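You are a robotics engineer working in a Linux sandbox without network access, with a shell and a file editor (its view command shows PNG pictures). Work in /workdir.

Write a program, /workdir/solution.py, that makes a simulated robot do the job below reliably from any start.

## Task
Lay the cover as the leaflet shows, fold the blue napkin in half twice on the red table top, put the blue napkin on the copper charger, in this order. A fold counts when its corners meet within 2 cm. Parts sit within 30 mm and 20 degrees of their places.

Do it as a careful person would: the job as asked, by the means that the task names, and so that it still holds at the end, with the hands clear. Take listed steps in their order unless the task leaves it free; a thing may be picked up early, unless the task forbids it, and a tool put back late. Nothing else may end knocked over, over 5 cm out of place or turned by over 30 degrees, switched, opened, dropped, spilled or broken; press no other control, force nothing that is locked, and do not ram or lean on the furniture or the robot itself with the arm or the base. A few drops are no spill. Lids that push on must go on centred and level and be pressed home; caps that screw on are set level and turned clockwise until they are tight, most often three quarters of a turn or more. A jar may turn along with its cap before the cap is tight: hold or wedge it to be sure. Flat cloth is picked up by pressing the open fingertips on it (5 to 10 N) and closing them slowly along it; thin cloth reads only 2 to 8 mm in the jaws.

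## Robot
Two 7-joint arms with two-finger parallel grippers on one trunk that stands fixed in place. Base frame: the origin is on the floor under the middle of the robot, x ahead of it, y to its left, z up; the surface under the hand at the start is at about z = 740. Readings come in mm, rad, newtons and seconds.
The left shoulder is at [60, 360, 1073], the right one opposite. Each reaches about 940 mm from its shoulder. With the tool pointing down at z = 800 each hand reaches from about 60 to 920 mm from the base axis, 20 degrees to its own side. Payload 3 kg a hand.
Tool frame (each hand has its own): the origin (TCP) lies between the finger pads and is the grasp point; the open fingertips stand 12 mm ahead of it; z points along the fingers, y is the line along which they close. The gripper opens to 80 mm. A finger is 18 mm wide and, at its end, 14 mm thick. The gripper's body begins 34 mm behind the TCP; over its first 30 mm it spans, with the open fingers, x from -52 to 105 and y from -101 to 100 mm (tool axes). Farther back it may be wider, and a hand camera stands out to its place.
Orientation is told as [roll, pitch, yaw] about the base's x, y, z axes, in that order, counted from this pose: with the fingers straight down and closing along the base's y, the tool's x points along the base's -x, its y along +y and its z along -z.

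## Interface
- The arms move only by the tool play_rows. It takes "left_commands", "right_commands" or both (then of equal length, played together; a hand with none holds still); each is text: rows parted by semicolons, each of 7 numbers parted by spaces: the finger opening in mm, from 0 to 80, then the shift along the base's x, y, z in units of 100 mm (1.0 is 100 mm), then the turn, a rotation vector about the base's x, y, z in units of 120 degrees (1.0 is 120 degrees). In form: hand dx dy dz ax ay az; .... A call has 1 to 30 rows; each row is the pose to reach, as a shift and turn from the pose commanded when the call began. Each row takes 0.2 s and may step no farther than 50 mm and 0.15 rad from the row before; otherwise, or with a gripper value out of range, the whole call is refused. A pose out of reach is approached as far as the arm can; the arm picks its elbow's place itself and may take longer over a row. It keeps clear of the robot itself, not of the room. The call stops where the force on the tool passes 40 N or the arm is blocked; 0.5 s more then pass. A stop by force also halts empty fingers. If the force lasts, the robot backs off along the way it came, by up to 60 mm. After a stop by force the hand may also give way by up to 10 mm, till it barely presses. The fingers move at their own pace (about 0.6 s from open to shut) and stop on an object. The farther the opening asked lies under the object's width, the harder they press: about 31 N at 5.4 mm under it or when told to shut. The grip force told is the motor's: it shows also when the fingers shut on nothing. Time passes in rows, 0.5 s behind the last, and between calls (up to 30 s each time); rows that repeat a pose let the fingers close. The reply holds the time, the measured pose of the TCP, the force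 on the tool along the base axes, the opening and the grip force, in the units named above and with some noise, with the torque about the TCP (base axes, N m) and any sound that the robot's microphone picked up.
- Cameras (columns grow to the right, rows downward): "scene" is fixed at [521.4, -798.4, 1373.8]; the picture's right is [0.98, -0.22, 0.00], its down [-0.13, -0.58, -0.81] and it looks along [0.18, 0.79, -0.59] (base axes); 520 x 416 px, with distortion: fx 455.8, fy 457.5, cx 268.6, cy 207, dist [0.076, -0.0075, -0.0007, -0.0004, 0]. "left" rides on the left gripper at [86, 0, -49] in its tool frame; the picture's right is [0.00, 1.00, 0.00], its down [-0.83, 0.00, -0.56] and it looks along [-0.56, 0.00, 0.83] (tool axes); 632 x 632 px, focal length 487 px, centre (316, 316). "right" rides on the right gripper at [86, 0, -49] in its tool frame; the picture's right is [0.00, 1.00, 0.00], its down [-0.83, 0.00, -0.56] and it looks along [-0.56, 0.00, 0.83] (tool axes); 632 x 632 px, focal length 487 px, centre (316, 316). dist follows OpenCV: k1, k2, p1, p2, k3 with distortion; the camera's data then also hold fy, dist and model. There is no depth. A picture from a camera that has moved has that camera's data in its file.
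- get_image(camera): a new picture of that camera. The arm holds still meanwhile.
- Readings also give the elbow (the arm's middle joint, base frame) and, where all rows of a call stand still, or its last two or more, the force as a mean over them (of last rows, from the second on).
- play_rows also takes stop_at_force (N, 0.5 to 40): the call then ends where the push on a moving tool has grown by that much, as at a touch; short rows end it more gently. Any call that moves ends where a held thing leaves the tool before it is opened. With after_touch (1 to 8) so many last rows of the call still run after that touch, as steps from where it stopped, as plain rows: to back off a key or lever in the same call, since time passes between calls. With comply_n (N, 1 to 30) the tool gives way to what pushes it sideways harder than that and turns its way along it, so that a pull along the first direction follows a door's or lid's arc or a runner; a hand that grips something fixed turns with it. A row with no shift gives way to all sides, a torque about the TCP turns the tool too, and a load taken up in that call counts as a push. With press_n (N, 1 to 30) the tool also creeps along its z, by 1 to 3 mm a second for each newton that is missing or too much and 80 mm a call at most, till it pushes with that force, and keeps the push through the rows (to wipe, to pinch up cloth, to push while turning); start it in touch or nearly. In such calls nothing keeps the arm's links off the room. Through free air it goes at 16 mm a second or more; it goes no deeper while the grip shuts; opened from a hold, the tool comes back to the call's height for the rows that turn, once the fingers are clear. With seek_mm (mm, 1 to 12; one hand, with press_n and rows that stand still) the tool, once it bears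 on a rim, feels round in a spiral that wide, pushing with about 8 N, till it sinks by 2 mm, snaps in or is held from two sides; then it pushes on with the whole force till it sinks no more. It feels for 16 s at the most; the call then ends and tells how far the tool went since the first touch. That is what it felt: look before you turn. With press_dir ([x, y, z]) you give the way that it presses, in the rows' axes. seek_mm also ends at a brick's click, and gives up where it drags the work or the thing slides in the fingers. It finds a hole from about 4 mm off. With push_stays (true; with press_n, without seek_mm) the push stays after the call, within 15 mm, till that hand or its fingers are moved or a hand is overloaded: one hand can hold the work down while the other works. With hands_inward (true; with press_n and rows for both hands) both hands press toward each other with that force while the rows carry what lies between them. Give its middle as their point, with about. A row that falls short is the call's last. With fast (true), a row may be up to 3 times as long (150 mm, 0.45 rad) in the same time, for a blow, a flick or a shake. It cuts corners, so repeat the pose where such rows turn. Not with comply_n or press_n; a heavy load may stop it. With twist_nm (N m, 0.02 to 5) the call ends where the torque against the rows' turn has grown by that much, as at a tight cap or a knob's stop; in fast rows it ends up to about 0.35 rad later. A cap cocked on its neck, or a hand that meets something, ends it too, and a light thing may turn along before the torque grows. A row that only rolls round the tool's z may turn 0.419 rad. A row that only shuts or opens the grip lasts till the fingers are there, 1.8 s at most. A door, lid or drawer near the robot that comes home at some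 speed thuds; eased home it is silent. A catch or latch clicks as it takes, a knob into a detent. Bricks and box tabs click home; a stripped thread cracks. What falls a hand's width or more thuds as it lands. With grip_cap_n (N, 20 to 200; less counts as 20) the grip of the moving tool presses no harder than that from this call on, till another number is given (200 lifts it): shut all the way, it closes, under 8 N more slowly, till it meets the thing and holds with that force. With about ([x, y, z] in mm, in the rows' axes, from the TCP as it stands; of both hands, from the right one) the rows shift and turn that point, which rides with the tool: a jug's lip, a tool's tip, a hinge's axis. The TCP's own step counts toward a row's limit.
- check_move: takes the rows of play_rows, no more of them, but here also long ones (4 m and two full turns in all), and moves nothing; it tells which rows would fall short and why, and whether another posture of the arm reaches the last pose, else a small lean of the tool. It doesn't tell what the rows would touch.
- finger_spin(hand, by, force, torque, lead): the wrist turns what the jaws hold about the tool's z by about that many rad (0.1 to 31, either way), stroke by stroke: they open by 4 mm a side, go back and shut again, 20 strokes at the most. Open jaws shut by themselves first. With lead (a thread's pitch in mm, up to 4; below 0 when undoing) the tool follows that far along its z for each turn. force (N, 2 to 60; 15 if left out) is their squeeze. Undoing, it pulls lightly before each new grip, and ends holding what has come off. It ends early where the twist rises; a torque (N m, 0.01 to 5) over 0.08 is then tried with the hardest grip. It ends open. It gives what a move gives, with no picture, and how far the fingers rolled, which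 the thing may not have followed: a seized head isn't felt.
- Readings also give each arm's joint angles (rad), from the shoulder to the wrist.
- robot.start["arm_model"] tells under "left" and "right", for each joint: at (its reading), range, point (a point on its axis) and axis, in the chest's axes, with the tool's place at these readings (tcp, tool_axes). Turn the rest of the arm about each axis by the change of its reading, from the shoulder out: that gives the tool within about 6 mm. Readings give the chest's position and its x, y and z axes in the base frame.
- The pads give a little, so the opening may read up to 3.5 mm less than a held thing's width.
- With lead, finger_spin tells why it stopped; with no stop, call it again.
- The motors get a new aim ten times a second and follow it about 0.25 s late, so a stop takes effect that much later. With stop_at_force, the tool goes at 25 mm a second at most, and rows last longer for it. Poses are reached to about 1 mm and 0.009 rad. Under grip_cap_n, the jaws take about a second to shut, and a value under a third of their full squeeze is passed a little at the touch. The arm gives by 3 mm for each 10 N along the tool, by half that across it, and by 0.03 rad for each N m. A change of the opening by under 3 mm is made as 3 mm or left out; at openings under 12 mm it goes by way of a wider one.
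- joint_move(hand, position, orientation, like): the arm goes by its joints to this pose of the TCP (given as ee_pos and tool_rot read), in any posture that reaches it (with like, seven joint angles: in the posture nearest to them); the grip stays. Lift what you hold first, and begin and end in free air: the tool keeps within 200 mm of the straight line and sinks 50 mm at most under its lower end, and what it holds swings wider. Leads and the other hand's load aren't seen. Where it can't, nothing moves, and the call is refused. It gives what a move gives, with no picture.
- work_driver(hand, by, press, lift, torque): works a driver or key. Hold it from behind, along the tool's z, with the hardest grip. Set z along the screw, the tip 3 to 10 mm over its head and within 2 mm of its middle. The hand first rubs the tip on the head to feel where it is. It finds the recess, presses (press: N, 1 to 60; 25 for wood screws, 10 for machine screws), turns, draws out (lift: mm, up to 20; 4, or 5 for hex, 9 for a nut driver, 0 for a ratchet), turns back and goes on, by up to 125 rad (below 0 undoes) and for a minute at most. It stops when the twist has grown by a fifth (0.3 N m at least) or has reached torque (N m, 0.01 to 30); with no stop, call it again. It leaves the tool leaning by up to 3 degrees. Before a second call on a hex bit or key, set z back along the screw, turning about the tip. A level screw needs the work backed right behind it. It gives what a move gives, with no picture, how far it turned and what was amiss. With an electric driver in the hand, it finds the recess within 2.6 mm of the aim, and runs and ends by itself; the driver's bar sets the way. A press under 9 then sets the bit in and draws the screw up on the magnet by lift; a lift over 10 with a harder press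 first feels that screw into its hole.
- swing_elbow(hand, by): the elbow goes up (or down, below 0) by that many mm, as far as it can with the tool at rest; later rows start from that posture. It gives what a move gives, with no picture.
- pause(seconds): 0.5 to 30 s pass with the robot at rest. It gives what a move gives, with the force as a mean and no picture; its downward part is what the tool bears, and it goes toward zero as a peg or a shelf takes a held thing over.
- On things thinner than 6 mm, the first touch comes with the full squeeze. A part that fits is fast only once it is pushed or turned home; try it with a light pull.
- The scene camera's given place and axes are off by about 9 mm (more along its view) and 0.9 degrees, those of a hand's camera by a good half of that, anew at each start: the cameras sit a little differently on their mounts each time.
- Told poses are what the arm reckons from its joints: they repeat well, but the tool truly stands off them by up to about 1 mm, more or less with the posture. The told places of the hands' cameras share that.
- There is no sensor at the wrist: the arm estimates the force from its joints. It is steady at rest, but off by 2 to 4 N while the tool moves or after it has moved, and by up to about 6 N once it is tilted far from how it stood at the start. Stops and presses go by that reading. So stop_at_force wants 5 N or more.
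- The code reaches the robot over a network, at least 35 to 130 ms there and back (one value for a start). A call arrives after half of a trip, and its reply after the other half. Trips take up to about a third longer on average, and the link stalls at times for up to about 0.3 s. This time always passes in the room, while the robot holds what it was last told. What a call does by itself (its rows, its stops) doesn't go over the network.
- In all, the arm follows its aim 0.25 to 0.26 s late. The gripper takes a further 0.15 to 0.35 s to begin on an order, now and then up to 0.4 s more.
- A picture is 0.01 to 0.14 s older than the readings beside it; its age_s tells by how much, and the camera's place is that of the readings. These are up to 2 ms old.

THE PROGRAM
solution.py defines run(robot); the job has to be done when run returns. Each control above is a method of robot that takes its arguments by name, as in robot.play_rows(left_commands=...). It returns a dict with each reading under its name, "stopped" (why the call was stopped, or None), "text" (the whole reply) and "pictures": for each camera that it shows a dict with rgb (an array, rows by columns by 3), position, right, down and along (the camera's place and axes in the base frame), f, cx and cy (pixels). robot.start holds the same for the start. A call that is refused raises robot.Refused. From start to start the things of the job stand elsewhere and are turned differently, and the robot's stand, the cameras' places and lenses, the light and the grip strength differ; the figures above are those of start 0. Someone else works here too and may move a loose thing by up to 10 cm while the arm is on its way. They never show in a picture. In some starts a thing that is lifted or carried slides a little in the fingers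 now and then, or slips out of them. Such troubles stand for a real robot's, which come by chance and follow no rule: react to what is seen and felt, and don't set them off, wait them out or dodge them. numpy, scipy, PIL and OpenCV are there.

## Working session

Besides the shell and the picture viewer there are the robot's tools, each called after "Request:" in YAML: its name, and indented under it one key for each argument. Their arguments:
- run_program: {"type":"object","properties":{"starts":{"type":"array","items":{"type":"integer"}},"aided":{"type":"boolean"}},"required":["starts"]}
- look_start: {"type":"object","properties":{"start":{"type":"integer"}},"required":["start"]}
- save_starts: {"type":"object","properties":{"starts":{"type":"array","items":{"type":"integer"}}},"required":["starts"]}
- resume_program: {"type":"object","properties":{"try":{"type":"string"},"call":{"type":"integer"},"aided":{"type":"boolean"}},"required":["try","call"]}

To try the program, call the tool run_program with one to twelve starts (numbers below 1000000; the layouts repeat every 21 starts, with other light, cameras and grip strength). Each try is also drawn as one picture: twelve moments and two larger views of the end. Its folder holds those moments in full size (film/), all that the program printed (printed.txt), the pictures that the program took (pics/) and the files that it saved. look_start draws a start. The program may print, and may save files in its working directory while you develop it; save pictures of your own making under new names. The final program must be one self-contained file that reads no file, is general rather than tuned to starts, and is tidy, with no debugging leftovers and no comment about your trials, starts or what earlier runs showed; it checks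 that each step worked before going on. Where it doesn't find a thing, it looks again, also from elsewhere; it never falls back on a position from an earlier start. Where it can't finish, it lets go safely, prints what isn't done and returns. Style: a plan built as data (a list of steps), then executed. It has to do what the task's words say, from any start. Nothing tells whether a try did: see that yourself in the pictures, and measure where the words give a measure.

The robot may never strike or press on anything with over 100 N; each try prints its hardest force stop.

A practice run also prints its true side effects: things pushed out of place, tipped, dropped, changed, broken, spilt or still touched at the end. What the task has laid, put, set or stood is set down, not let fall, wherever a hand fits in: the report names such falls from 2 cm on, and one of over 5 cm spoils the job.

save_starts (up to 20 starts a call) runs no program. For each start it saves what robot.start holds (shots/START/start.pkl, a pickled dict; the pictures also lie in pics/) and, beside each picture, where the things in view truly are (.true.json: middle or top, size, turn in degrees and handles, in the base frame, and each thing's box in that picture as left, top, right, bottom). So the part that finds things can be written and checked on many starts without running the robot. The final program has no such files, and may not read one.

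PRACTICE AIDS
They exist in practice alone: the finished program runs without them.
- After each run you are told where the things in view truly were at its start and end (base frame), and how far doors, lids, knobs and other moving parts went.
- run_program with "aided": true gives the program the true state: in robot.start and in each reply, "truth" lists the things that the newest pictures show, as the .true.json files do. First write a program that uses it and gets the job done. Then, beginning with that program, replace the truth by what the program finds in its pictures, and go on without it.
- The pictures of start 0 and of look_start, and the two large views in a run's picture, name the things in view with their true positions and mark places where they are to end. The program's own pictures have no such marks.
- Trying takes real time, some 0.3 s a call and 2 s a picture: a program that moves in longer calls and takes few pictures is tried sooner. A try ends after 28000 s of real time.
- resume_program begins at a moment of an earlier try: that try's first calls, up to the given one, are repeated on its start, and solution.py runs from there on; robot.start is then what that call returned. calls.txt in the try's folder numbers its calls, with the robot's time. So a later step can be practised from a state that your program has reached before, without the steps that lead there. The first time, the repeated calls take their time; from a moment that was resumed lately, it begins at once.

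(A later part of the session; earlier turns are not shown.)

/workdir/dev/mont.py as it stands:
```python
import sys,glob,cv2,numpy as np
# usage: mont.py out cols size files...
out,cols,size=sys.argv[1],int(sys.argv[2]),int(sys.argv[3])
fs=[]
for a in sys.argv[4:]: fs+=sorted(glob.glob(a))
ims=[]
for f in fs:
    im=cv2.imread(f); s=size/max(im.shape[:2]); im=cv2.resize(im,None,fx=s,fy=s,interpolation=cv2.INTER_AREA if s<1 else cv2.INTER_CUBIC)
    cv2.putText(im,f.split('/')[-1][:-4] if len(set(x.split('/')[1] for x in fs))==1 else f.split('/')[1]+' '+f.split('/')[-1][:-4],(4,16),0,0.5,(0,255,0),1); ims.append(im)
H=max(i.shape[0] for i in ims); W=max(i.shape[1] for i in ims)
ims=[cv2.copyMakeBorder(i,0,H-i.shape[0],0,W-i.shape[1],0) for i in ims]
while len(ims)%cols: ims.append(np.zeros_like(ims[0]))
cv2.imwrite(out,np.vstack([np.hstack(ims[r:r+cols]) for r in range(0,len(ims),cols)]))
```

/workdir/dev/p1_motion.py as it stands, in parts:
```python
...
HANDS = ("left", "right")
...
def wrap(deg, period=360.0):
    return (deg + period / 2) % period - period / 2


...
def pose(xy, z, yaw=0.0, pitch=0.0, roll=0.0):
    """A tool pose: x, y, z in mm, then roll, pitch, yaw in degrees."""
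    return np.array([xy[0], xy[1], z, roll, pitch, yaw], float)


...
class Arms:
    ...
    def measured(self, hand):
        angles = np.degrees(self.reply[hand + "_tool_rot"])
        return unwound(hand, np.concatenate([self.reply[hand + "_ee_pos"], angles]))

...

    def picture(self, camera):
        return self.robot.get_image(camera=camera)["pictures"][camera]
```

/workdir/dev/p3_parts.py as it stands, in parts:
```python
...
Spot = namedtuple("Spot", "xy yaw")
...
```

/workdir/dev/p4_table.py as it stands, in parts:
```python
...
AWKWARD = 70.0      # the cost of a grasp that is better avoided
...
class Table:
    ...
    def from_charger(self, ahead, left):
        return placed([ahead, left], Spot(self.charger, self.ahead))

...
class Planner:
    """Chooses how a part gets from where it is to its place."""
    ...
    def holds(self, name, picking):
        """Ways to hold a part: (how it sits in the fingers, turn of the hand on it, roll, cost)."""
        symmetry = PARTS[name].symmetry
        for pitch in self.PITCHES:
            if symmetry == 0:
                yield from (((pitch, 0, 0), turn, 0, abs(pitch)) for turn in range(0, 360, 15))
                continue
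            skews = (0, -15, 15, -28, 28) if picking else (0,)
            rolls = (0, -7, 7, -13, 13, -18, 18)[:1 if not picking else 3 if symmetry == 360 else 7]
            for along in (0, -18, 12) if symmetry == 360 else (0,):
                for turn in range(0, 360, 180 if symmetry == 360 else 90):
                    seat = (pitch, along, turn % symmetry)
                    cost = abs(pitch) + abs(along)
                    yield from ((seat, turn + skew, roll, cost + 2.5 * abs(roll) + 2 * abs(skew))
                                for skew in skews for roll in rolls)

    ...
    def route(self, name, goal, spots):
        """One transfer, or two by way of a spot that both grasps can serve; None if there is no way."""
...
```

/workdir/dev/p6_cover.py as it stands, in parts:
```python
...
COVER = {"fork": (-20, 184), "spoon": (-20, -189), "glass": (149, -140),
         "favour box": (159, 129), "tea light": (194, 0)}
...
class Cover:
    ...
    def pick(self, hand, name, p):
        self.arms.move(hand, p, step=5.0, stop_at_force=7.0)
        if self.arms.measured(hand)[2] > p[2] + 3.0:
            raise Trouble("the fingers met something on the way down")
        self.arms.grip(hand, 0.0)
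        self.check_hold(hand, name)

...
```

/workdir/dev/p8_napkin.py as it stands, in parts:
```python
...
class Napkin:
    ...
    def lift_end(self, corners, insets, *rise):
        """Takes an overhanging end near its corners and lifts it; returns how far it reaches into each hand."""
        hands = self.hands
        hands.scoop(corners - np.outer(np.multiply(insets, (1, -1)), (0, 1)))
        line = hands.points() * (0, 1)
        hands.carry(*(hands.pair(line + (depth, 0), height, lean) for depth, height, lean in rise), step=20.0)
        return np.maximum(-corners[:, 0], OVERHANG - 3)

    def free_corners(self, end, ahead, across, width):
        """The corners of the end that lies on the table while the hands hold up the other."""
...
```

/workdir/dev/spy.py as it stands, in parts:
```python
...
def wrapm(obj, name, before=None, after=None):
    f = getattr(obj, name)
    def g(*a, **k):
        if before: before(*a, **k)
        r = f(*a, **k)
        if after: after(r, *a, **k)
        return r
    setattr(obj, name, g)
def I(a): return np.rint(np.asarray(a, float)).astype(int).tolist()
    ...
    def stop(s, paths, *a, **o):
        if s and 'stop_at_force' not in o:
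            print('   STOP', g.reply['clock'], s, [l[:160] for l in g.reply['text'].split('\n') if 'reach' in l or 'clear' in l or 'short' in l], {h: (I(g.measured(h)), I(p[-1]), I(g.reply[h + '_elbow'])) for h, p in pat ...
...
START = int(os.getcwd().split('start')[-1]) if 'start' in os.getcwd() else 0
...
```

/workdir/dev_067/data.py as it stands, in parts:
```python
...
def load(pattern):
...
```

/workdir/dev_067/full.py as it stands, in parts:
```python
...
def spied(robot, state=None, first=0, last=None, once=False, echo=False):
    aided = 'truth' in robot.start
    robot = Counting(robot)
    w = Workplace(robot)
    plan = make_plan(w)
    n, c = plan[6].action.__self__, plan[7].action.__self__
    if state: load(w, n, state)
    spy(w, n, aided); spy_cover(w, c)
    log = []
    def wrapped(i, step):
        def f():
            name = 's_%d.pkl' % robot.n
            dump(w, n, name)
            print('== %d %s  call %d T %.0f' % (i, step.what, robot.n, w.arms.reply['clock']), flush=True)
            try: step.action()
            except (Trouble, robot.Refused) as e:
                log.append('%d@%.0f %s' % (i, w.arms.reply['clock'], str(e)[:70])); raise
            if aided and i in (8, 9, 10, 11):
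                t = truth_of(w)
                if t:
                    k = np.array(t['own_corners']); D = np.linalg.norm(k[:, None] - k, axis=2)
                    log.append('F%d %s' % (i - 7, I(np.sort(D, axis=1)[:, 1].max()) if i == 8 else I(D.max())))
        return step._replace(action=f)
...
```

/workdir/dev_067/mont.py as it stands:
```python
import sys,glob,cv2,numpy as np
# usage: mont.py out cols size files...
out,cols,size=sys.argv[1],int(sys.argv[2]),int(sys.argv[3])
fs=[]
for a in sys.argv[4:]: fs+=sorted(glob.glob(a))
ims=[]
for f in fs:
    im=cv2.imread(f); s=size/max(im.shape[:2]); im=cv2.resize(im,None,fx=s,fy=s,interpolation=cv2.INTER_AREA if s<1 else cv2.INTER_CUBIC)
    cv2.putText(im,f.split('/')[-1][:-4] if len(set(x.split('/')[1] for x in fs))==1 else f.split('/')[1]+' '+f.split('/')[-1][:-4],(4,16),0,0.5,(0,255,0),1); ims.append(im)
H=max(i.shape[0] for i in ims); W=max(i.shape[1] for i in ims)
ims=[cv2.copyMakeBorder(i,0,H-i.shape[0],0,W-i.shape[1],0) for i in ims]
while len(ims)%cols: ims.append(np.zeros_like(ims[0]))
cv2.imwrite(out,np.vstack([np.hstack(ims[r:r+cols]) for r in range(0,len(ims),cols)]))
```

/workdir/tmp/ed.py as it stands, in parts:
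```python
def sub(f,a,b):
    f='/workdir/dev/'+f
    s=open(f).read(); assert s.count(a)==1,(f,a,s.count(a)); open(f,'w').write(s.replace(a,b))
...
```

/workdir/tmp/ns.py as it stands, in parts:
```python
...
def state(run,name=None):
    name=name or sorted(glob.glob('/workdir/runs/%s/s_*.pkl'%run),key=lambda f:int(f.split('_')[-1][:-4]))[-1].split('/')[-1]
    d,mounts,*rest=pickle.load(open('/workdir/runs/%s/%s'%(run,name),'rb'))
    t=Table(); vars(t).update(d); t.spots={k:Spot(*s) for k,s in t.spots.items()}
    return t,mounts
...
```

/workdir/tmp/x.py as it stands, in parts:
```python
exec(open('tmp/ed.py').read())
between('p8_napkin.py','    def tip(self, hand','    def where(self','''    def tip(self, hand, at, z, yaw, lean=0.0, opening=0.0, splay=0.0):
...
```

Request:
run_program:
  starts: [3001,3002,3003,3004,3005,3006,3008,3009]
  aided: true

```text
start 3001: the program ran to its end; ended at 469 s after 256 calls; force stops 0; side effects: none; picture: runs/078_start3001/film.png
truly, at the start (base frame, mm): dessert fork middle [845.0, 333.0, 746.0], turned -72.0 degrees; dessert spoon middle [725.0, 281.0, 747.0], turned -84.0 degrees; blue shot glass middle [820.0, 122.0, 774.0], turned -116.0 degrees; pink favour box middle [777.0, -384.0, 761.0], turned -53.0 degrees; gold tea light middle [701.0, 106.0, 755.0], turned -86.0 degrees; blue napkin middle [588.0, 220.0, 758.0], its own corners [[619.0, 304.0, 742.0], [673.0, 174.0, 741.0], [638.0, 104.0, 741.0], [505.0, 228.0, 741.0]], 29% lying open; red table top top [810.0, 0.0, 740.0], turned -90.0 degrees; cover charger top [650.0, -170.0, 745.0], turned -90.0 degrees; copper charger middle [650.0, -170.0, 747.0], turned -90.0 degrees; leaflet middle [968.0, -25.0, 873.0], turned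 -90.0 degrees
truly, at the end (base frame, mm): dessert fork middle [628.0, 14.0, 746.0], turned 0.0 degrees; dessert spoon middle [627.0, -364.0, 747.0], turned -1.0 degrees; blue shot glass middle [797.0, -312.0, 774.0], turned -176.0 degrees; blue napkin middle [574.0, 226.0, 743.0], its own corners [[714.0, 395.0, 741.0], [515.0, 392.0, 741.0], [483.0, 62.0, 741.0], [711.0, 62.0, 741.0]], 68% lying open; cover charger top [650.0, -170.0, 745.0], turned -90.0 degrees; leaflet middle [968.0, -25.0, 873.0], turned -90.0 degrees; copper charger middle [650.0, -170.0, 747.0], turned -90.0 degrees
UNDONE ['8@454 the hands did not get there (fell short)']

start 3002: the program ran to its end; ended at 470 s after 265 calls; force stops 0; side effects: none; picture: runs/078_start3002/film.png
truly, at the start (base frame, mm): dessert fork middle [919.0, 310.0, 746.0], turned -71.0 degrees; dessert spoon middle [759.0, 304.0, 747.0], turned -84.0 degrees; blue shot glass middle [730.0, 100.0, 774.0], turned -95.0 degrees; pink favour box middle [806.0, -434.0, 761.0], turned -113.0 degrees; gold tea light middle [809.0, 76.0, 755.0], turned -112.0 degrees; blue napkin middle [588.0, 220.0, 758.0], its own corners [[619.0, 304.0, 742.0], [673.0, 174.0, 741.0], [638.0, 104.0, 741.0], [505.0, 228.0, 741.0]], 29% lying open; red table top top [810.0, 0.0, 740.0], turned -90.0 degrees; cover charger top [650.0, -170.0, 745.0], turned -90.0 degrees; copper charger middle [650.0, -170.0, 747.0], turned -90.0 degrees; leaflet middle [989.0, -81.0, 873.0], turned -95.0 degrees
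truly, at the end (base frame, mm): dessert fork middle [628.0, 13.0, 746.0], turned 0.0 degrees; dessert spoon middle [627.0, -363.0, 747.0], turned -1.0 degrees; blue shot glass middle [798.0, -311.0, 774.0], turned -112.0 degrees; pink favour box middle [809.0, -41.0, 761.0], turned -179.0 degrees; gold tea light middle [842.0, -170.0, 755.0], turned 128.0 degrees; blue napkin middle [568.0, 223.0, 744.0], its own corners [[711.0, 396.0, 741.0], [481.0, 367.0, 741.0], [501.0, 66.0, 741.0], [718.0, 62.0, 741.0]], 73% lying open; red table top top [810.0, 0.0, 740.0], turned -90.0 degrees; cover charger top [650.0, -170.0, 745.0], turned -90.0 degrees; copper charger middle [650.0, -170.0, 747.0], turned -90.0 degrees; leaflet middle [989.0, -81.0, 873.0], turned -95.0 degrees
UNDONE ['8@453 the hands did not get there (fell short)']

start 3003: the program ran to its end; ended at 518 s after 288 calls; force stops 0; side effects: none; picture: runs/078_start3003/film.png
truly, at the start (base frame, mm): dessert fork middle [831.0, 276.0, 746.0], turned -92.0 degrees; dessert spoon middle [764.0, 339.0, 747.0], turned -94.0 degrees; blue shot glass middle [736.0, 137.0, 774.0], turned -62.0 degrees; pink favour box middle [856.0, -436.0, 761.0], turned -82.0 degrees; gold tea light middle [813.0, 104.0, 755.0], turned -95.0 degrees; blue napkin middle [588.0, 220.0, 758.0], its own corners [[619.0, 305.0, 742.0], [673.0, 174.0, 741.0], [638.0, 104.0, 741.0], [505.0, 228.0, 741.0]], 29% lying open; red table top top [810.0, 0.0, 740.0], turned -90.0 degrees; cover charger top [650.0, -170.0, 745.0], turned -90.0 degrees; copper charger middle [650.0, -170.0, 747.0], turned -90.0 degrees
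truly, at the end (base frame, mm): dessert fork middle [632.0, 14.0, 746.0], turned 0.0 degrees; dessert spoon middle [627.0, -360.0, 747.0], turned 0.0 degrees; blue shot glass middle [798.0, -312.0, 774.0], turned -78.0 degrees; pink favour box middle [806.0, -44.0, 761.0], turned -91.0 degrees; gold tea light middle [844.0, -173.0, 755.0], turned 175.0 degrees; blue napkin middle [577.0, 226.0, 743.0], its own corners [[723.0, 393.0, 741.0], [496.0, 396.0, 741.0], [495.0, 64.0, 741.0], [717.0, 59.0, 741.0]], 71% lying open; red table top top [810.0, 0.0, 740.0], turned -90.0 degrees; cover charger top [650.0, -170.0, 745.0], turned -90.0 degrees; leaflet middle [1000.0, 54.0, 873.0], turned -81.0 degrees; copper charger middle [650.0, -170.0, 747.0], turned -90.0 degrees
UNDONE ['8@501 the hands did not get there (fell short)']

start 3004: the program ran to its end; ended at 490 s after 279 calls; force stops 0; side effects: none; picture: runs/078_start3004/film.png
truly, at the start (base frame, mm): dessert fork middle [843.0, 246.0, 746.0], turned -92.0 degrees; dessert spoon middle [741.0, 292.0, 747.0], turned -111.0 degrees; blue shot glass middle [712.0, 145.0, 774.0], turned -82.0 degrees; pink favour box middle [890.0, -280.0, 761.0], turned -88.0 degrees; gold tea light middle [766.0, 46.0, 755.0], turned -119.0 degrees; blue napkin middle [588.0, 220.0, 758.0], its own corners [[619.0, 305.0, 742.0], [673.0, 174.0, 741.0], [638.0, 104.0, 741.0], [505.0, 228.0, 741.0]], 29% lying open; red table top top [810.0, 0.0, 740.0], turned -90.0 degrees; cover charger top [650.0, -170.0, 745.0], turned -90.0 degrees; copper charger middle [650.0, -170.0, 747.0], turned -90.0 degrees
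truly, at the end (base frame, mm): dessert fork middle [635.0, 12.0, 746.0], turned 0.0 degrees; dessert spoon middle [625.0, -358.0, 747.0], turned 0.0 degrees; blue shot glass middle [798.0, -311.0, 774.0], turned -78.0 degrees; pink favour box middle [801.0, -43.0, 761.0], turned -90.0 degrees; gold tea light middle [843.0, -173.0, 755.0], turned -134.0 degrees; blue napkin middle [578.0, 230.0, 743.0], its own corners [[721.0, 395.0, 741.0], [518.0, 395.0, 741.0], [483.0, 72.0, 741.0], [711.0, 62.0, 741.0]], 66% lying open; red table top top [810.0, 0.0, 740.0], turned -90.0 degrees; cover charger top [650.0, -170.0, 745.0], turned -90.0 degrees; copper charger middle [650.0, -170.0, 747.0], turned -90.0 degrees; leaflet middle [1038.0, -25.0, 873.0], turned -95.0 degrees
UNDONE ['8@476 the hands did not get there (fell short)']

start 3005: the program ran to its end; ended at 221 s after 135 calls; force stops 0; side effects: none; picture: runs/078_start3005/film.png
truly, at the start (base frame, mm): dessert fork middle [859.0, 298.0, 746.0], turned -75.0 degrees; dessert spoon middle [742.0, 292.0, 747.0], turned -87.0 degrees; blue shot glass middle [748.0, 29.0, 774.0], turned -87.0 degrees; pink favour box middle [903.0, -400.0, 761.0], turned -60.0 degrees; gold tea light middle [810.0, 65.0, 755.0], turned -94.0 degrees; blue napkin middle [588.0, 220.0, 758.0], its own corners [[619.0, 304.0, 742.0], [673.0, 174.0, 741.0], [638.0, 104.0, 741.0], [505.0, 228.0, 741.0]], 29% lying open; red table top top [810.0, 0.0, 740.0], turned -90.0 degrees; cover charger top [650.0, -170.0, 745.0], turned -90.0 degrees; copper charger middle [650.0, -170.0, 747.0], turned -90.0 degrees
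truly, at the end (base frame, mm): dessert fork middle [631.0, 7.0, 746.0], turned -1.0 degrees; dessert spoon middle [629.0, -364.0, 747.0], turned 0.0 degrees; blue shot glass middle [799.0, -311.0, 774.0], turned -103.0 degrees; pink favour box middle [995.0, -406.0, 761.0], turned -75.0 degrees; gold tea light middle [810.0, 65.0, 755.0], turned -94.0 degrees; blue napkin middle [588.0, 220.0, 758.0], its own corners [[619.0, 305.0, 742.0], [673.0, 174.0, 741.0], [638.0, 104.0, 741.0], [505.0, 228.0, 741.0]], 29% lying open; red table top top [810.0, 0.0, 740.0], turned -90.0 degrees; cover charger top [650.0, -170.0, 745.0], turned -90.0 degrees; copper charger middle [650.0, -170.0, 747.0], turned -90.0 degrees
UNDONE ['4@214 no way to bring the favour box to its place', '4@217 no way to bring the favour box to its place', '4@219 no way to bring the favour box to its place', '4@221 no way to bring the favour box to its place']

start 3006: the program ran to its end; ended at 259 s after 151 calls; force stops 0; side effects: none; picture: runs/078_start3006/film.png
truly, at the start (base frame, mm): dessert fork middle [827.0, 272.0, 746.0], turned -92.0 degrees; dessert spoon middle [762.0, 301.0, 747.0], turned -85.0 degrees; blue shot glass middle [733.0, 30.0, 774.0], turned -76.0 degrees; pink favour box middle [939.0, -376.0, 761.0], turned -44.0 degrees; gold tea light middle [699.0, 106.0, 755.0], turned -110.0 degrees; blue napkin middle [588.0, 220.0, 758.0], its own corners [[619.0, 304.0, 742.0], [673.0, 174.0, 741.0], [638.0, 104.0, 741.0], [505.0, 228.0, 741.0]], 29% lying open; red table top top [810.0, 0.0, 740.0], turned -90.0 degrees; cover charger top [650.0, -170.0, 745.0], turned -90.0 degrees; copper charger middle [650.0, -170.0, 747.0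], turned -90.0 degrees
truly, at the end (base frame, mm): dessert fork middle [633.0, 13.0, 746.0], turned 0.0 degrees; dessert spoon middle [628.0, -364.0, 747.0], turned -6.0 degrees; blue shot glass middle [798.0, -312.0, 774.0], turned -90.0 degrees; pink favour box middle [939.0, -376.0, 761.0], turned -44.0 degrees; gold tea light middle [699.0, 106.0, 755.0], turned -110.0 degrees; blue napkin middle [588.0, 220.0, 758.0], its own corners [[619.0, 304.0, 742.0], [673.0, 174.0, 741.0], [638.0, 104.0, 741.0], [505.0, 228.0, 741.0]], 29% lying open; red table top top [810.0, 0.0, 740.0], turned -90.0 degrees; cover charger top [650.0, -170.0, 745.0], turned -90.0 degrees; copper charger middle [650.0, -170.0, 747.0], turned -90.0 degrees
UNDONE ['4@252 no way to bring the favour box to its place', '4@255 no way to bring the favour box to its place', '4@257 no way to bring the favour box to its place', '4@259 no way to bring the favour box to its place']

start 3008: the program ran to its end; ended at 536 s after 282 calls; force stops 0; side effects: none; picture: runs/078_start3008/film.png
truly, at the start (base frame, mm): dessert fork middle [852.0, 237.0, 746.0], turned -87.0 degrees; dessert spoon middle [757.0, 200.0, 747.0], turned -102.0 degrees; blue shot glass middle [735.0, 31.0, 774.0], turned -129.0 degrees; pink favour box middle [850.0, -357.0, 761.0], turned -91.0 degrees; gold tea light middle [828.0, 59.0, 755.0], turned -71.0 degrees; blue napkin middle [588.0, 220.0, 758.0], its own corners [[619.0, 304.0, 742.0], [673.0, 174.0, 741.0], [638.0, 104.0, 741.0], [505.0, 228.0, 741.0]], 29% lying open; red table top top [810.0, 0.0, 740.0], turned -90.0 degrees; cover charger top [650.0, -170.0, 745.0], turned -90.0 degrees; copper charger middle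 [650.0, -170.0, 747.0], turned -90.0 degrees
truly, at the end (base frame, mm): dessert fork middle [632.0, 12.0, 746.0], turned 0.0 degrees; dessert spoon middle [628.0, -359.0, 747.0], turned 0.0 degrees; blue shot glass middle [796.0, -310.0, 774.0], turned -175.0 degrees; blue napkin middle [574.0, 224.0, 743.0], its own corners [[719.0, 391.0, 741.0], [520.0, 391.0, 749.0], [499.0, 61.0, 741.0], [709.0, 58.0, 743.0]], 70% lying open; cover charger top [650.0, -170.0, 745.0], turned -90.0 degrees; copper charger middle [650.0, -170.0, 747.0], turned -90.0 degrees; leaflet middle [1017.0, 56.0, 873.0], turned -87.0 degrees
UNDONE ['8@521 the hands did not get there (fell short)']

start 3009: the program ran to its end; ended at 405 s after 221 calls; force stops 0; side effects: none; picture: runs/078_start3009/film.png
truly, at the start (base frame, mm): dessert fork middle [851.0, 334.0, 746.0], turned -79.0 degrees; dessert spoon middle [769.0, 304.0, 747.0], turned -81.0 degrees; blue shot glass middle [712.0, 153.0, 774.0], turned -67.0 degrees; pink favour box middle [817.0, -429.0, 761.0], turned -48.0 degrees; gold tea light middle [795.0, 77.0, 755.0], turned -83.0 degrees; blue napkin middle [588.0, 220.0, 758.0], its own corners [[619.0, 304.0, 742.0], [673.0, 174.0, 741.0], [638.0, 104.0, 741.0], [505.0, 228.0, 741.0]], 29% lying open; red table top top [810.0, 0.0, 740.0], turned -90.0 degrees; cover charger top [650.0, -170.0, 745.0], turned -90.0 degrees; copper charger middle [650.0, -170.0, 747.0], turned -90.0 degrees
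truly, at the end (base frame, mm): dessert fork middle [632.0, 6.0, 746.0], turned -1.0 degrees; blue napkin middle [538.0, 124.0, 754.0], its own corners [[553.0, 209.0, 744.0], [500.0, 175.0, 741.0], [687.0, 66.0, 741.0], [488.0, 49.0, 747.0]], 23% lying open; copper charger middle [650.0, -170.0, 747.0], turned -90.0 degrees; leaflet middle [993.0, -28.0, 873.0], turned -86.0 degrees
UNDONE ["6@393 the napkin's edge does not come taut"]
```

```bash
cd /workdir; tail -12 runs/078_start3001/log.txt | cut -c1-400; echo; tail -8 runs/078_start3003/log.txt | cut -c1-400; echo; tail -22 runs/078_start3009/log.txt | cut -c1-300; echo; tail -20 runs/078_start3005/log.txt | cut -c1-200
```

```text
    T 405  [[16, 563, 3], [329, 556, 1], [347, 230, 1], [23, 236, 5]] open 0.91 top 25 sides [327, 313, 326, 324] max 468
    end [-17, 559] expected [-18, 560]
    end [-14, 234] expected [-18, 233]
  scoop [[-17, 531], [-14, 262]]
    T 419 before [[-18, 564, 1], [316, 555, 1], [315, 223, 1], [-16, 237, -3]] open 0.97 top 9 sides [327, 334, 332, 331] max 475
   widths [1.7, 1.7]
  taut 285 [[80, 539], [80, 254]]
    T 449  [[87, 565, 359], [80, 562, 24], [71, 230, 22], [81, 231, 355]] open 0.05 top 359 sides [334, 335, 332, 333] max 475
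   STOP 454.2 fell short ['left hand out of reach, approached as far as the arm can: row 5 (row 5: joint 1 at its end (1 is at the shoulder); short by 11.0 mm and 0.035 rad)'] {'left': ([732, 79, 1093, 0, 0, -173], [736, 45, 1093, 0, 0, -180], [360, 361, 1203]), 'right': ([455, 46, 1094, 0, 0, 5], [451, 45, 1093, 0, 0, 0], [129, -295, 1386])}
fold the napkin in half: the hands did not get there (fell short)
  let go [[230, 535], [230, 256]] [1.7, 1.7]
    T 464 held [[231, 565, 58], [64, 562, 1], [34, 232, 1], [235, 232, 53]] open 0.59 top 58 sides [333, 176, 331, 207] max 391

    T 468 before [[-23, 575, 0], [307, 576, 5], [317, 246, 1], [-14, 250, -1]] open 0.96 top 8 sides [325, 330, 330, 331] max 473
   widths [1.9, 1.9]
  taut 279 [[80, 548], [80, 269]]
    T 495  [[87, 575, 364], [89, 579, 30], [76, 249, 22], [82, 245, 354]] open 0.06 top 364 sides [330, 334, 330, 332] max 472
   STOP 501.1 fell short ['left hand out of reach, approached as far as the arm can: row 5 (row 5: joint 1 at its end (1 is at the shoulder); short by 14.0 mm and 0.052 rad)'] {'left': ([730, 78, 1094, 0, 0, -173], [734, 41, 1093, 0, 0, -180], [358, 361, 1206]), 'right': ([458, 43, 1093, 0, 0, 5], [455, 42, 1093, 0, 0, 0], [131, -296, 1385])}
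fold the napkin in half: the hands did not get there (fell short)
  let go [[230, 530], [230, 256]] [1.6, 1.9]
    T 512 held [[233, 559, 63], [44, 566, 1], [45, 234, 1], [235, 232, 53]] open 0.63 top 63 sides [327, 199, 332, 197] max 388

  159 spoon right c86 [653, 47, 31]->[630, -360, 0] lift 28
== 3 lay the glass  call 97 T 176
  183 glass right c81 [713, 153, 0]->[799, -311, 0] lift 70
== 4 lay the favour box  call 112 T 204
  210 favour box right c75 [819, -429, 42]->[809, -42, 0] lift 85
== 5 lay the tea light  call 127 T 232
  244 tea light left c55 [798, 76, 0]->[710, 80, 0] lift 28
  272 tea light right c67 [710, 82, 0]->[844, -171, 0] lift 28
== 6 spread the napkin  call 157 T 292
  look 302 [[35, 459], [19, 300], [184, 268], [236, 461]] size 183 179 turn -8 miss [20, 33, 9, 16] fill 0.94
    T 302  [[168, 475, 2], [222, 345, 1], [187, 275, 1], [54, 399, 1]] open 0.29 top 56 sides [137, 140, 78, 181] max 200
  corners left [([218, 341], 165, 95, [40, 40], 0.09), ([185, 275], 140, 81, [30, 75], 0.01), ([217, 402], -170, 74, [22, 30], 0.05), ([227, 420], 123, 73, [16, 22], 0.08), ([92, 273], 54, 108, [16, 75], 0.22)]
  corners left [([322, 371], -164, 94, [30, 75], 0.02), ([250, 447], 172, 97, [22, 22], 0.11), ([181, 242], 122, 85, [55, 55], 0.02)]
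  pinch left True 1.6 0.0
  corners right [([176, 239], 118, 85, [75, 75], 0.01)]
  pinch right False 40.0 0.0
  corners right [([181, 236], 116, 86, [40, 55], 0.02)]
  pinch right True 2.4 0.0
   STOP 385.7 stopped in row 3 (left hand): the held thing left the tool; the commanded pose is now the measured one [] {'left': ([551, 370, 1077, 0, 0, -90], [551, 370, 1077, 0, 0, -90], [87, 363, 1398]), 'right': ([551, 73, 1077, 0, 0, 90], [551, 73, 1077, 0, 0, 90], [213, -262, 1344])}
spread the napkin: the napkin's edge does not come taut
  let go [[230, 576], [230, 256]] [0.8, 2.4]
    T 400 held [[103, 380, 3], [49, 346, 1], [238, 237, 26], [37, 220, 7]] open 0.23 top 50 sides [173, 63, 219, 202] max 219

== 1 lay the fork  call 41 T 53
  66 fork left c115 [862, 297, -75]->[631, 14, 0] lift 85
== 2 lay the spoon  call 59 T 89
  103 spoon left c58 [746, 292, -86]->[630, 60, 0] lift 70
  134 spoon right c62 [631, 62, 0]->[630, -359, 0] lift 42
== 3 lay the glass  call 91 T 154
  160 glass right c53 [748, 30, 0]->[799, -311, 0] lift 28
== 4 lay the favour box  call 106 T 178
  184 favour box right c127 [905, -401, 30]->[810, -42, 0] lift 70
   STOP 194.9 stopped in row 4 (right hand): the held thing left the tool; the commanded pose is now the measured one [] {'right': ([906, -401, 826, 0, -20, 14], [905, -401, 834, 0, -20, 15], [378, -4
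moving the favour box: the right hand did not get there (stopped in row 4 (right hand): the held thing left the tool; the commanded pose is now the measured one)
  199 favour box right c114 [909, -402, 14]->[810, -42, 0] lift 70
moving the favour box: it is not in the fingers
lay the favour box: no way to bring the favour box to its place
== 4 lay the favour box  call 129 T 214
lay the favour box: no way to bring the favour box to its place
== 4 lay the favour box  call 131 T 217
lay the favour box: no way to bring the favour box to its place
== 4 lay the favour box  call 133 T 219
lay the favour box: no way to bring the favour box to its place
```

```bash
cd /workdir; cat dev/e18.py; ls runs/078_start3001/*.pkl; grep '==' runs/078_start3001/log.txt; python3 - <<'E'
import pickle,numpy as np
s=pickle.load(open('shots/0/start.pkl','rb'))
for j in s['arm_model']['left']['joints'] if 'joints' in s['arm_model']['left'] else [s['arm_model']['left']]: print(j)
E
```

```text
def run(robot):
    call = {14: 267}[START]
    pl = Arms.play
    f = open('q.txt', 'w')
    def play(self, paths, *a, **k):
        r = pl(self, paths, *a, **k)
        print('%.0f' % self.reply['clock'], *[(I(self.measured(h)), np.round(self.reply[h + '_joint angles'], 1).tolist(), I(self.force(h))) for h in HANDS], r and r[:30], file=f, flush=True)
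        return r
    Arms.play = play
    spied(robot, '/workdir/runs/073_start%d/s_%d.pkl' % (START, call), 9, 12, once=True)
runs/078_start3001/s_0.pkl
runs/078_start3001/s_120.pkl
runs/078_start3001/s_135.pkl
runs/078_start3001/s_150.pkl
runs/078_start3001/s_212.pkl
runs/078_start3001/s_215.pkl
runs/078_start3001/s_41.pkl
runs/078_start3001/s_58.pkl
runs/078_start3001/s_90.pkl
== 0 look the table over  call 0 T 0
== 1 lay the fork  call 41 T 59
== 2 lay the spoon  call 58 T 93
== 3 lay the glass  call 90 T 159
== 4 lay the favour box  call 120 T 219
== 5 lay the tea light  call 135 T 248
== 6 spread the napkin  call 150 T 272
== 7 check the cover before folding  call 212 T 394
== 8 fold the napkin in half  call 215 T 400
{'at': [0.00262, -0.13299, 0.08308, 2.44486, 0.01553, 0.82694, 0.07557], 'range': [[-2.86234, 2.86234], [-1.72788, 1.72788], [-2.86234, 2.86234], [0.10472, 3.03687], [-2.86234, 2.86234], [-0.57596, 3.12414], [-3.64774, 2.07694]], 'point': [[60.0, 360.0, 0.0], [60.0, 360.0, 0.0], [18.1, 360.1, 313.2], [99.6, 353.1, 324.1], [437.4, 326.5, 125.6], [437.4, 326.5, 125.6], [525.4, 319.9, 18.8]], 'axis': [[0.0, 0.0, -1.0], [0.0026, 1.0, 0.0], [0.1326, -0.0003, -0.9912], [0.0848, 0.9963, 0.011], [-0.7354, 0.0551, 0.6754], [0.0743, 0.9972, -0.0005], [-0.0023, 0.0007, 1.0]], 'slides': [False, False, False, False, False, False, False], 'tcp': [525.7, 319.8, -81.2], 'tool_axes': [[-1.0, -0.0012, -0.0023], [-0.0012, 1.0, -0.0007], [0.0023, -0.0007, -1.0]]}
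```

```bash
cd /workdir; python3 - <<'E'
exec(open('tmp/ed.py').read())
sub('full.py',"    log = []\n","""    log = []
    qf = open('q.txt', 'w')
    def traced(r, *a, **k):
        g = w.arms
        print(robot.n, '%.0f' % g.reply['clock'], *[(I(g.measured(h)), np.round(g.reply[h + '_joint angles'], 1).tolist()) for h in HANDS], (r or '')[:30], file=qf, flush=True)
    wrapm(w.arms, 'play', after=traced); wrapm(w.arms, 'untwist', after=traced)
""")
E
cat > dev/e16.py <<'E'


def run(robot):
    src, call, first, last = {3001: (78, 212, 7, 9)}[START]
    spied(robot, '/workdir/runs/%03d_start%d/s_%d.pkl' % (src, START, call), first, last, once=True, echo=False)
E
./mk2.sh p9_job.py spy.py full.py e16.py
```

```text
1984 ../solution.py
```

Request:
resume_program:
  try: "078_start3001"
  call: 212
  aided: true

```text
start 3001: the program ran to its end; ended at 468 s after 44 calls; force stops 0; side effects: none; picture: runs/079_start3001/film.png
truly, at the start (base frame, mm): dessert fork middle [845.0, 333.0, 746.0], turned -72.0 degrees; dessert spoon middle [725.0, 281.0, 747.0], turned -84.0 degrees; blue shot glass middle [820.0, 122.0, 774.0], turned -116.0 degrees; pink favour box middle [777.0, -384.0, 761.0], turned -53.0 degrees; gold tea light middle [701.0, 106.0, 755.0], turned -86.0 degrees; blue napkin middle [588.0, 220.0, 758.0], its own corners [[619.0, 304.0, 742.0], [673.0, 174.0, 741.0], [638.0, 104.0, 741.0], [505.0, 228.0, 741.0]], 29% lying open; red table top top [810.0, 0.0, 740.0], turned -90.0 degrees; cover charger top [650.0, -170.0, 745.0], turned -90.0 degrees; copper charger middle [650.0, -170.0, 747.0], turned -90.0 degrees; leaflet middle [968.0, -25.0, 873.0], turned -90.0 degrees
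truly, at the end (base frame, mm): dessert fork middle [628.0, 14.0, 746.0], turned 0.0 degrees; dessert spoon middle [627.0, -364.0, 747.0], turned -1.0 degrees; blue shot glass middle [797.0, -312.0, 774.0], turned -176.0 degrees; blue napkin middle [572.0, 223.0, 743.0], its own corners [[714.0, 393.0, 741.0], [512.0, 389.0, 741.0], [487.0, 56.0, 741.0], [710.0, 59.0, 741.0]], 69% lying open; cover charger top [650.0, -170.0, 745.0], turned -90.0 degrees; leaflet middle [968.0, -25.0, 873.0], turned -90.0 degrees; copper charger middle [650.0, -170.0, 747.0], turned -90.0 degrees
UNDONE ['8@453 the hands did not get there (fell short)']
```

```bash
cd /workdir; sed 's/), (/ | /' runs/079_start3001/q.txt | tr -d '[](),' | cut -c1-150
```

```text
1 396 430 429 1049 0 0 0 0.3 -0.6 -0.5 2.6 -0.3 1.0 0.0 430 -429 1049 0 0 0 -0.1 -0.5 -0.1 2.6 -0.0 1.0 -0.2 
1 396 430 429 1049 0 0 0 0.3 -0.6 -0.5 2.6 -0.3 1.0 0.0 430 -429 1049 0 0 0 -0.1 -0.5 -0.1 2.6 -0.0 1.0 -0.2 
2 399 430 429 1050 0 0 0 0.3 -0.6 -0.5 2.6 -0.3 1.0 0.0 626 -186 1143 0 15 10 0.1 0.3 0.2 1.5 -0.0 1.7 0.1 
4 402 430 430 1049 0 0 0 0.3 -0.6 -0.5 2.6 -0.3 1.0 0.0 429 -430 1050 0 0 0 -0.1 -0.5 -0.1 2.6 -0.0 1.0 -0.2 
4 402 430 430 1049 0 0 0 0.3 -0.6 -0.5 2.6 -0.3 1.0 0.0 429 -430 1050 0 0 0 -0.1 -0.5 -0.1 2.6 -0.0 1.0 -0.2 
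5 405 629 230 1152 0 22 -8 0.5 0.4 -0.3 1.3 0.1 1.8 0.0 430 -430 1050 0 0 0 -0.1 -0.5 -0.1 2.6 -0.0 1.0 -0.2 
8 407 630 228 1152 0 22 -8 0.5 0.4 -0.3 1.3 0.1 1.8 0.0 430 -430 1050 0 0 0 -0.1 -0.5 -0.1 2.6 -0.0 1.0 -0.2 
9 411 515 448 892 0 0 -89 0.2 0.1 -0.4 2.5 0.1 0.6 -1.8 520 84 892 0 0 91 0.5 0.5 0.3 1.9 -0.2 0.8 -0.7 
10 414 515 369 801 0 0 -89 0.3 0.3 -0.3 2.5 0.3 0.3 -1.8 518 85 803 0 0 91 0.5 0.7 0.3 1.8 -0.3 0.7 -0.6 
11 415 515 370 758 0 0 -89 0.2 0.5 -0.2 2.5 0.4 0.2 -1.9 518 85 759 0 0 91 0.5 0.8 0.3 1.8 -0.3 0.6 -0.6 
12 416 515 370 754 0 0 -89 0.2 0.5 -0.2 2.5 0.4 0.2 -1.9 519 86 753 0 0 91 0.5 0.8 0.2 1.8 -0.3 0.6 -0.6 
13 417 480 368 754 0 0 -90 0.2 0.4 -0.2 2.6 0.4 0.2 -1.9 480 85 754 0 0 90 0.6 0.7 0.2 1.9 -0.3 0.5 -0.5 
14 418 480 368 800 0 0 -90 0.4 0.3 -0.3 2.6 0.3 0.3 -1.8 478 84 799 0 0 90 0.5 0.6 0.3 2.0 -0.3 0.6 -0.6 
15 420 437 377 883 0 0 -90 0.4 -0.1 -0.5 2.8 -0.1 0.5 -1.5 437 78 882 0 0 90 0.5 0.4 0.4 2.1 -0.2 0.7 -0.6 
19 424 459 359 806 30 0 -90 1.6 -0.9 -2.0 2.7 -2.3 0.6 0.0 463 93 806 -30 0 90 1.0 0.6 -0.2 2.1 -1.1 0.3 0.4 
20 429 476 359 780 30 0 -90 1.6 -0.9 -2.0 2.6 -2.4 0.7 0.0 476 92 779 -30 0 90 1.0 0.6 -0.2 2.0 -1.2 0.3 0.4 
21 432 443 359 761 30 0 -90 1.6 -1.0 -2.1 2.7 -2.5 0.7 0.1 444 92 760 -30 0 90 1.1 0.7 -0.2 2.1 -1.2 0.3 0.5 
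22 436 529 359 1094 0 0 -90 1.4 -0.7 -1.1 2.2 -0.7 1.3 -1.0 530 92 1094 0 0 90 0.4 0.3 0.4 1.6 -0.1 1.2 -0.7 
23 438 529 354 1094 0 0 -90 1.4 -0.7 -1.1 2.2 -0.7 1.3 -1.0 530 97 1094 0 0 90 0.4 0.3 0.4 1.6 -0.2 1.2 -0.7 
24 439 529 356 1094 0 0 -90 1.4 -0.7 -1.1 2.2 -0.7 1.3 -1.0 530 95 1094 0 0 90 0.4 0.3 0.4 1.6 -0.2 1.2 -0.7 
25 440 530 358 1094 0 0 -90 1.4 -0.7 -1.1 2.2 -0.7 1.3 -1.0 530 94 1094 0 0 90 0.4 0.3 0.4 1.6 -0.2 1.2 -0.7 
26 441 530 360 1094 0 0 -90 1.4 -0.7 -1.1 2.2 -0.7 1.3 -1.0 530 92 1094 0 0 90 0.4 0.3 0.4 1.6 -0.1 1.2 -0.7 
27 442 530 362 1094 0 0 -90 1.4 -0.7 -1.1 2.2 -0.7 1.3 -1.0 530 89 1094 0 0 90 0.4 0.3 0.4 1.6 -0.1 1.2 -0.7 
28 444 530 364 1094 0 0 -90 1.4 -0.7 -1.1 2.2 -0.7 1.3 -1.0 530 87 1094 0 0 90 0.4 0.3 0.4 1.6 -0.1 1.2 -0.7 
29 445 530 366 1094 0 0 -90 1.3 -0.7 -1.1 2.2 -0.7 1.3 -1.0 530 86 1094 0 0 90 0.4 0.3 0.4 1.6 -0.1 1.2 -0.7 
30 446 530 367 1094 0 0 -90 1.3 -0.7 -1.1 2.2 -0.7 1.3 -1.0 530 84 1094 0 0 90 0.4 0.3 0.4 1.6 -0.1 1.2 -0.7 
31 447 530 369 1094 0 0 -90 1.4 -0.8 -1.1 2.2 -0.7 1.3 -1.0 530 83 1094 0 0 90 0.4 0.3 0.4 1.6 -0.1 1.2 -0.7 
32 448 529 367 1094 0 0 -90 1.4 -0.8 -1.1 2.2 -0.7 1.3 -1.0 530 85 1093 0 0 90 0.4 0.3 0.4 1.6 -0.1 1.2 -0.7 
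34 452 716 191 1094 0 0 -150 2.5 -0.9 -1.8 1.4 -0.9 1.5 -1.9 472 50 1093 0 0 30 0.4 0.1 0.4 1.9 -0.0 1.2 0.3 
35 453 731 78 1094 0 0 -174 2.9 -1.2 -1.6 1.1 -1.2 1.8 -2.2 456 46 1094 0 0 5 0.4 0.0 0.4 2.0 -0.0 1.1 0.7 fell short
36 454 731 78 1065 0 0 -174 2.8 -1.2 -1.6 1.1 -1.2 1.7 -2.2 456 47 1064 0 0 5 0.4 0.1 0.4 2.0 -0.0 1.1 0.7 
37 458 489 362 1077 0 0 -90 1.5 -1.2 -1.1 2.3 -1.0 1.6 -0.8 490 85 1076 0 0 89 0.4 0.2 0.5 1.8 -0.1 1.2 -0.7 
38 460 539 362 902 0 0 -90 1.6 -1.2 -1.6 2.4 -1.3 1.3 -0.7 540 86 902 0 0 90 0.4 0.6 0.4 1.8 -0.3 0.9 -0.7 
39 463 680 362 792 0 0 -90 2.1 -1.4 -1.9 1.8 -1.4 1.2 -0.9 680 85 791 0 0 90 0.4 1.1 0.3 1.1 -0.3 1.0 -0.8 
41 464 680 362 792 0 0 -90 2.1 -1.4 -1.9 1.8 -1.4 1.2 -0.9 679 85 791 0 0 90 0.4 1.1 0.3 1.1 -0.3 1.0 -0.8 
42 466 710 362 817 0 0 -90 2.1 -1.4 -1.8 1.7 -1.4 1.3 -0.9 709 85 817 0 0 90 0.5 1.2 0.3 0.9 -0.3 1.1 -0.9 
43 467 709 362 880 0 0 -90 2.1 -1.3 -1.7 1.7 -1.3 1.4 -0.9 709 85 880 0 0 90 0.4 1.1 0.3 0.9 -0.3 1.2 -0.9 
44 468 709 362 880 0 0 -90 2.1 -1.3 -1.7 1.7 -1.3 1.4 -0.9 709 85 880 0 0 90 0.4 1.1 0.3 0.9 -0.3 1.2 -0.9 
```

```bash
cd /workdir; ls runs/078_start3005/pics | grep png | tail -12; sed -n '108,135p' runs/078_start3005/calls.txt | cut -c1-220
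```

```text
119_right.png
129_right.png
132_right.png
134_right.png
136_right.png
144_right.png
147_right.png
153_right.png
156_right.png
158_right.png
160_right.png
162_right.png
108 180.3 s get_image
109 184.4 s play_rows
110 184.4 s get_image
111 188.2 s play_rows
112 188.2 s get_image
113 191.4 s play_rows
114 193.6 s play_rows
115 194.9 s play_rows
116 196.2 s play_rows
117 197.0 s play_rows
118 199.1 s play_rows
119 199.1 s get_image
120 202.5 s play_rows
121 202.6 s get_image
122 205.7 s play_rows
123 207.3 s play_rows
124 208.8 s play_rows
125 210.1 s play_rows
126 212.3 s play_rows
127 212.3 s get_image
128 213.9 s play_rows
129 214.0 s get_image
130 217.2 s play_rows
131 217.3 s get_image
132 219.1 s play_rows
133 219.1 s get_image
134 220.9 s play_rows
135 220.9 s get_image
```

```bash
cd /workdir; ls runs/078_start3005/pics | grep png | tail -14 | tr '\n' ' '; f=$(ls runs/078_start3005/pics/*.png | tail -12 | head -8); python3 dev/mont.py tmp/a.png 4 330 $f
```

```text
114_right.png 117_right.png 119_right.png 129_right.png 132_right.png 134_right.png 136_right.png 144_right.png 147_right.png 153_right.png 156_right.png 158_right.png 160_right.png 162_right.png 
```

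View /workdir/tmp/a.png

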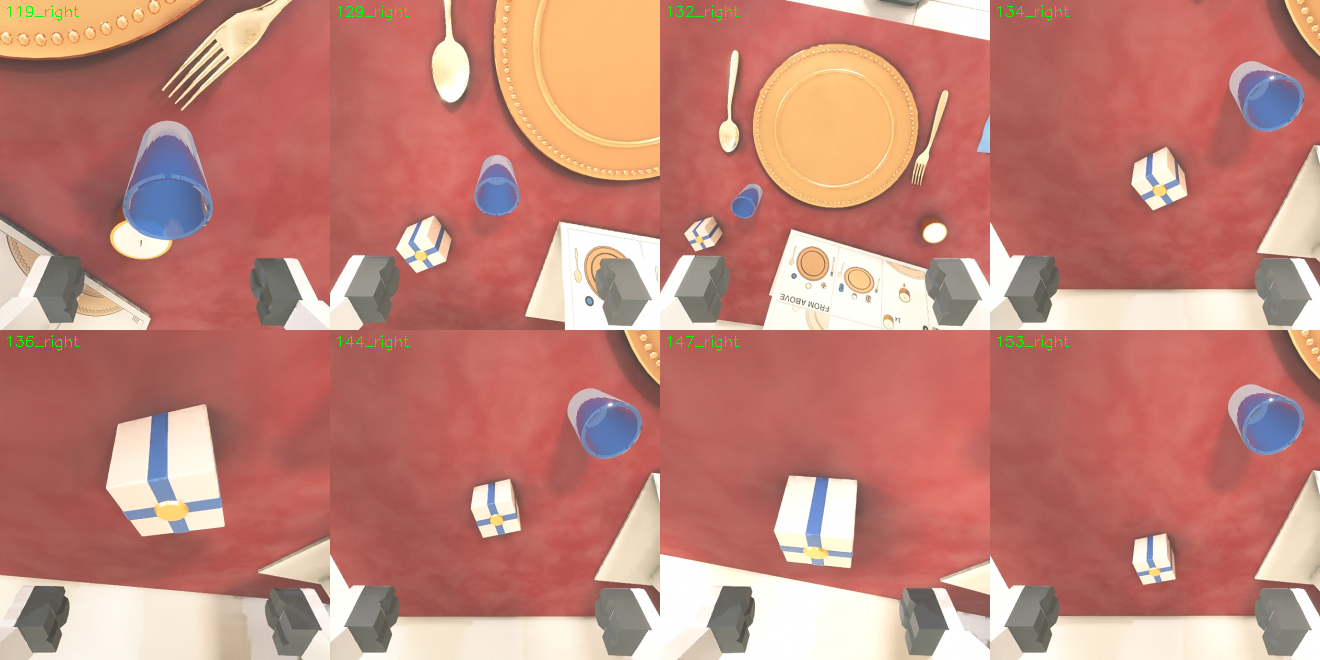

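```bash
cd /workdir; for r in runs/0{66,73,78}_*; do echo -n "$(basename $r) "; awk '/^== 6/{f=1} /^== 7/{f=0} f&&/taut|pinch .* True/{printf "%s %s %s| ", $1,$2,$4}' $r/log.txt; echo; done 2>/dev/null; cat tmp/ns.py; python3 - <<'E'
import json,glob,numpy as np
out=[]
for f in glob.glob('/workdir/shots/*/pics/*scene*.true.json')+glob.glob('/workdir/shots/*/*scene*.true.json'):
    d=json.load(open(f)); d=d if isinstance(d,list) else d.get('things',d)
    for t in d:
        if 'middle' in t and t['name'] not in('leaflet','copper charger','blue napkin'):
            m=t['middle']; out.append((round(min(np.hypot(m[0]-60,m[1]-s) for s in(360,-360))),t['name'],f.split('/')[3]))
print(sorted(out)[::-1][:16])
E
```

```text
066_start11 pinch left 1.6| pinch right 2.2| taut 295 540],| 
066_start12 pinch left 2.2| 
066_start13 pinch left 2.3| pinch right 2.1| taut 307 546],| 
066_start15 pinch left 2.2| 
066_start17 pinch left 2.2| pinch right 2.2| taut 299 542],| 
066_start18 pinch left 2.1| pinch right 1.8| taut 299 542],| 
066_start19 pinch left 2.2| pinch right 2.2| taut 287 536],| 
066_start5 pinch left 1.9| pinch right 2.2| taut 295 540],| 
073_start11 pinch left 1.9| pinch right 1.6| taut 295 540],| 
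073_start12 pinch left 2.2| pinch right 0.7| spread the the| 
073_start13 pinch left 2.3| pinch right 2.3| taut 303 544],| 
073_start14 pinch left 2.2| pinch right 1.7| taut 303 544],| 
073_start15 pinch left 2.0| pinch right 2.0| taut 303 544],| 
073_start19 pinch left 1.4| pinch right 2.2| taut 295 540],| 
073_start7 pinch left 2.2| pinch right 2.5| taut 303 544],| 
073_start9 
078_start3001 pinch left 2.2| pinch right 2.2| taut 299 542],| 
078_start3002 pinch left 2.1| pinch right 2.3| taut 291 538],| 
078_start3003 pinch left 2.2| pinch right 2.2| taut 291 538],| 
078_start3004 pinch left 1.7| pinch right 2.0| taut 299 542],| 
078_start3005 
078_start3006 
078_start3008 pinch left 2.3| pinch right 2.3| taut 307 546],| 
078_start3009 pinch left 1.6| pinch right 2.4| spread the the| 
import json,pickle,glob,sys,numpy as np
from PIL import Image
exec(''.join(open('/workdir/dev/'+f).read() for f in 'p1_motion.py p2_view.py p3_parts.py p4_table.py p5_cell.py p6_cover.py p7_cloth.py p8_napkin.py p9_job.py'.split()))
np.set_printoptions(precision=1, suppress=True, linewidth=200)
def state(run,name=None):
    name=name or sorted(glob.glob('/workdir/runs/%s/s_*.pkl'%run),key=lambda f:int(f.split('_')[-1][:-4]))[-1].split('/')[-1]
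    d,mounts,*rest=pickle.load(open('/workdir/runs/%s/%s'%(run,name),'rb'))
    t=Table(); vars(t).update(d); t.spots={k:Spot(*s) for k,s in t.spots.items()}
    return t,mounts
def pic(run,name,mounts=None):
    f='/workdir/runs/%s/pics/%s'%(run,name)
    j=json.load(open(f+'.json')); j['rgb']=np.array(Image.open(f+'.png'))[...,:3]
    return View(j,mounts[name.split('_')[1]] if mounts else NO_MOUNT_ERROR)
[]
```

```bash
cd /workdir; python3 - <<'E'
exec(open('tmp/ed.py').read())
sub('p1_motion.py','''    def picture(self, camera):''','''    def raise_elbow(self, hand):
        """Brings up an elbow that has swung out sideways, where it would run the shoulder into its stop."""
        if abs(self.reply[hand + "_joint angles"][2]) > 0.6:
            with contextlib.suppress(self.robot.Refused):
                self.reply = self.robot.swing_elbow(hand=hand, by=200)

    def picture(self, camera):''')
sub('p8_napkin.py','''for depth, height, lean in rise), step=20.0)
''','''for depth, height, lean in rise), step=20.0)
        for hand in HANDS:
            self.arms.raise_elbow(hand)
''')
sub('p4_table.py','''                for turn in range(0, 360, 180 if symmetry == 360 else 90):
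                    seat = (pitch, along, turn % symmetry)
                    cost = abs(pitch) + abs(along)
''','''                for turn in range(0, 360, symmetry // 2):
                    seat = (pitch, along, turn % symmetry)
                    cost = abs(pitch) + abs(along) + AWKWARD * (turn % 90 > 0)
''')
sub('full.py',"wrapm(w.arms, 'untwist', after=traced)","wrapm(w.arms, 'untwist', after=traced); wrapm(w.arms, 'raise_elbow', after=traced)")
E
cat > tmp/t1.py <<'E'
exec(open('/workdir/tmp/ns.py').read())
import time
t,m=state('078_start3006')
goals={name: Spot(t.from_charger(*at), t.ahead) for name, at in COVER.items()}
print(t.spots)
P=Planner(t)
for x in (900,920,935,945,955):
    row=[]
    for yaw in (0,15,30,45,60,75):
        t.spots['favour box']=Spot(np.array([x,-400.0]),yaw)
        t0=time.time(); r=P.route('favour box',goals['favour box'],t.spots)
        row.append(None if not r else (len(r),int(r[0].cost),int(r[0].pick.pose[4]),int(abs(wrap(r[0].pick.pose[5]-yaw,90)))))
    print(x,row,round(time.time()-t0,1))
E
python3 tmp/t1.py
```

```text
{'fork': Spot(xy=array([636. ,  12.4]), yaw=np.float64(0.09654196847267826)), 'tea light': Spot(xy=array([701., 105.]), yaw=0.0), 'glass': Spot(xy=array([ 799.7, -311.7]), yaw=0.0), 'favour box': Spot(xy=array([ 945.9, -376.4]), yaw=np.float64(-43.77857672190302)), 'spoon': Spot(xy=array([ 630.6, -364.5]), yaw=np.float64(-6.6744687529781))}
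900 [(1, 94, -20, 0), (1, 106, -20, 0), (1, 128, 20, 0), (1, 124, 20, 0), (1, 110, 20, 0), (1, 95, -20, 0)] 0.1
920 [(1, 128, 30, 0), (1, 131, 30, 0), (1, 143, -20, 0), (1, 143, -20, 0), (1, 131, 30, 0), (1, 128, 30, 0)] 1.0
935 [(1, 147, 38, 0), (1, 150, 38, 0), (1, 180, 38, 15), (1, 176, 30, 0), (1, 164, 38, 0), (1, 147, 38, 0)] 1.0
945 [None, None, None, None, None, None] 0.1
955 [None, None, None, None, None, None] 0.1
```

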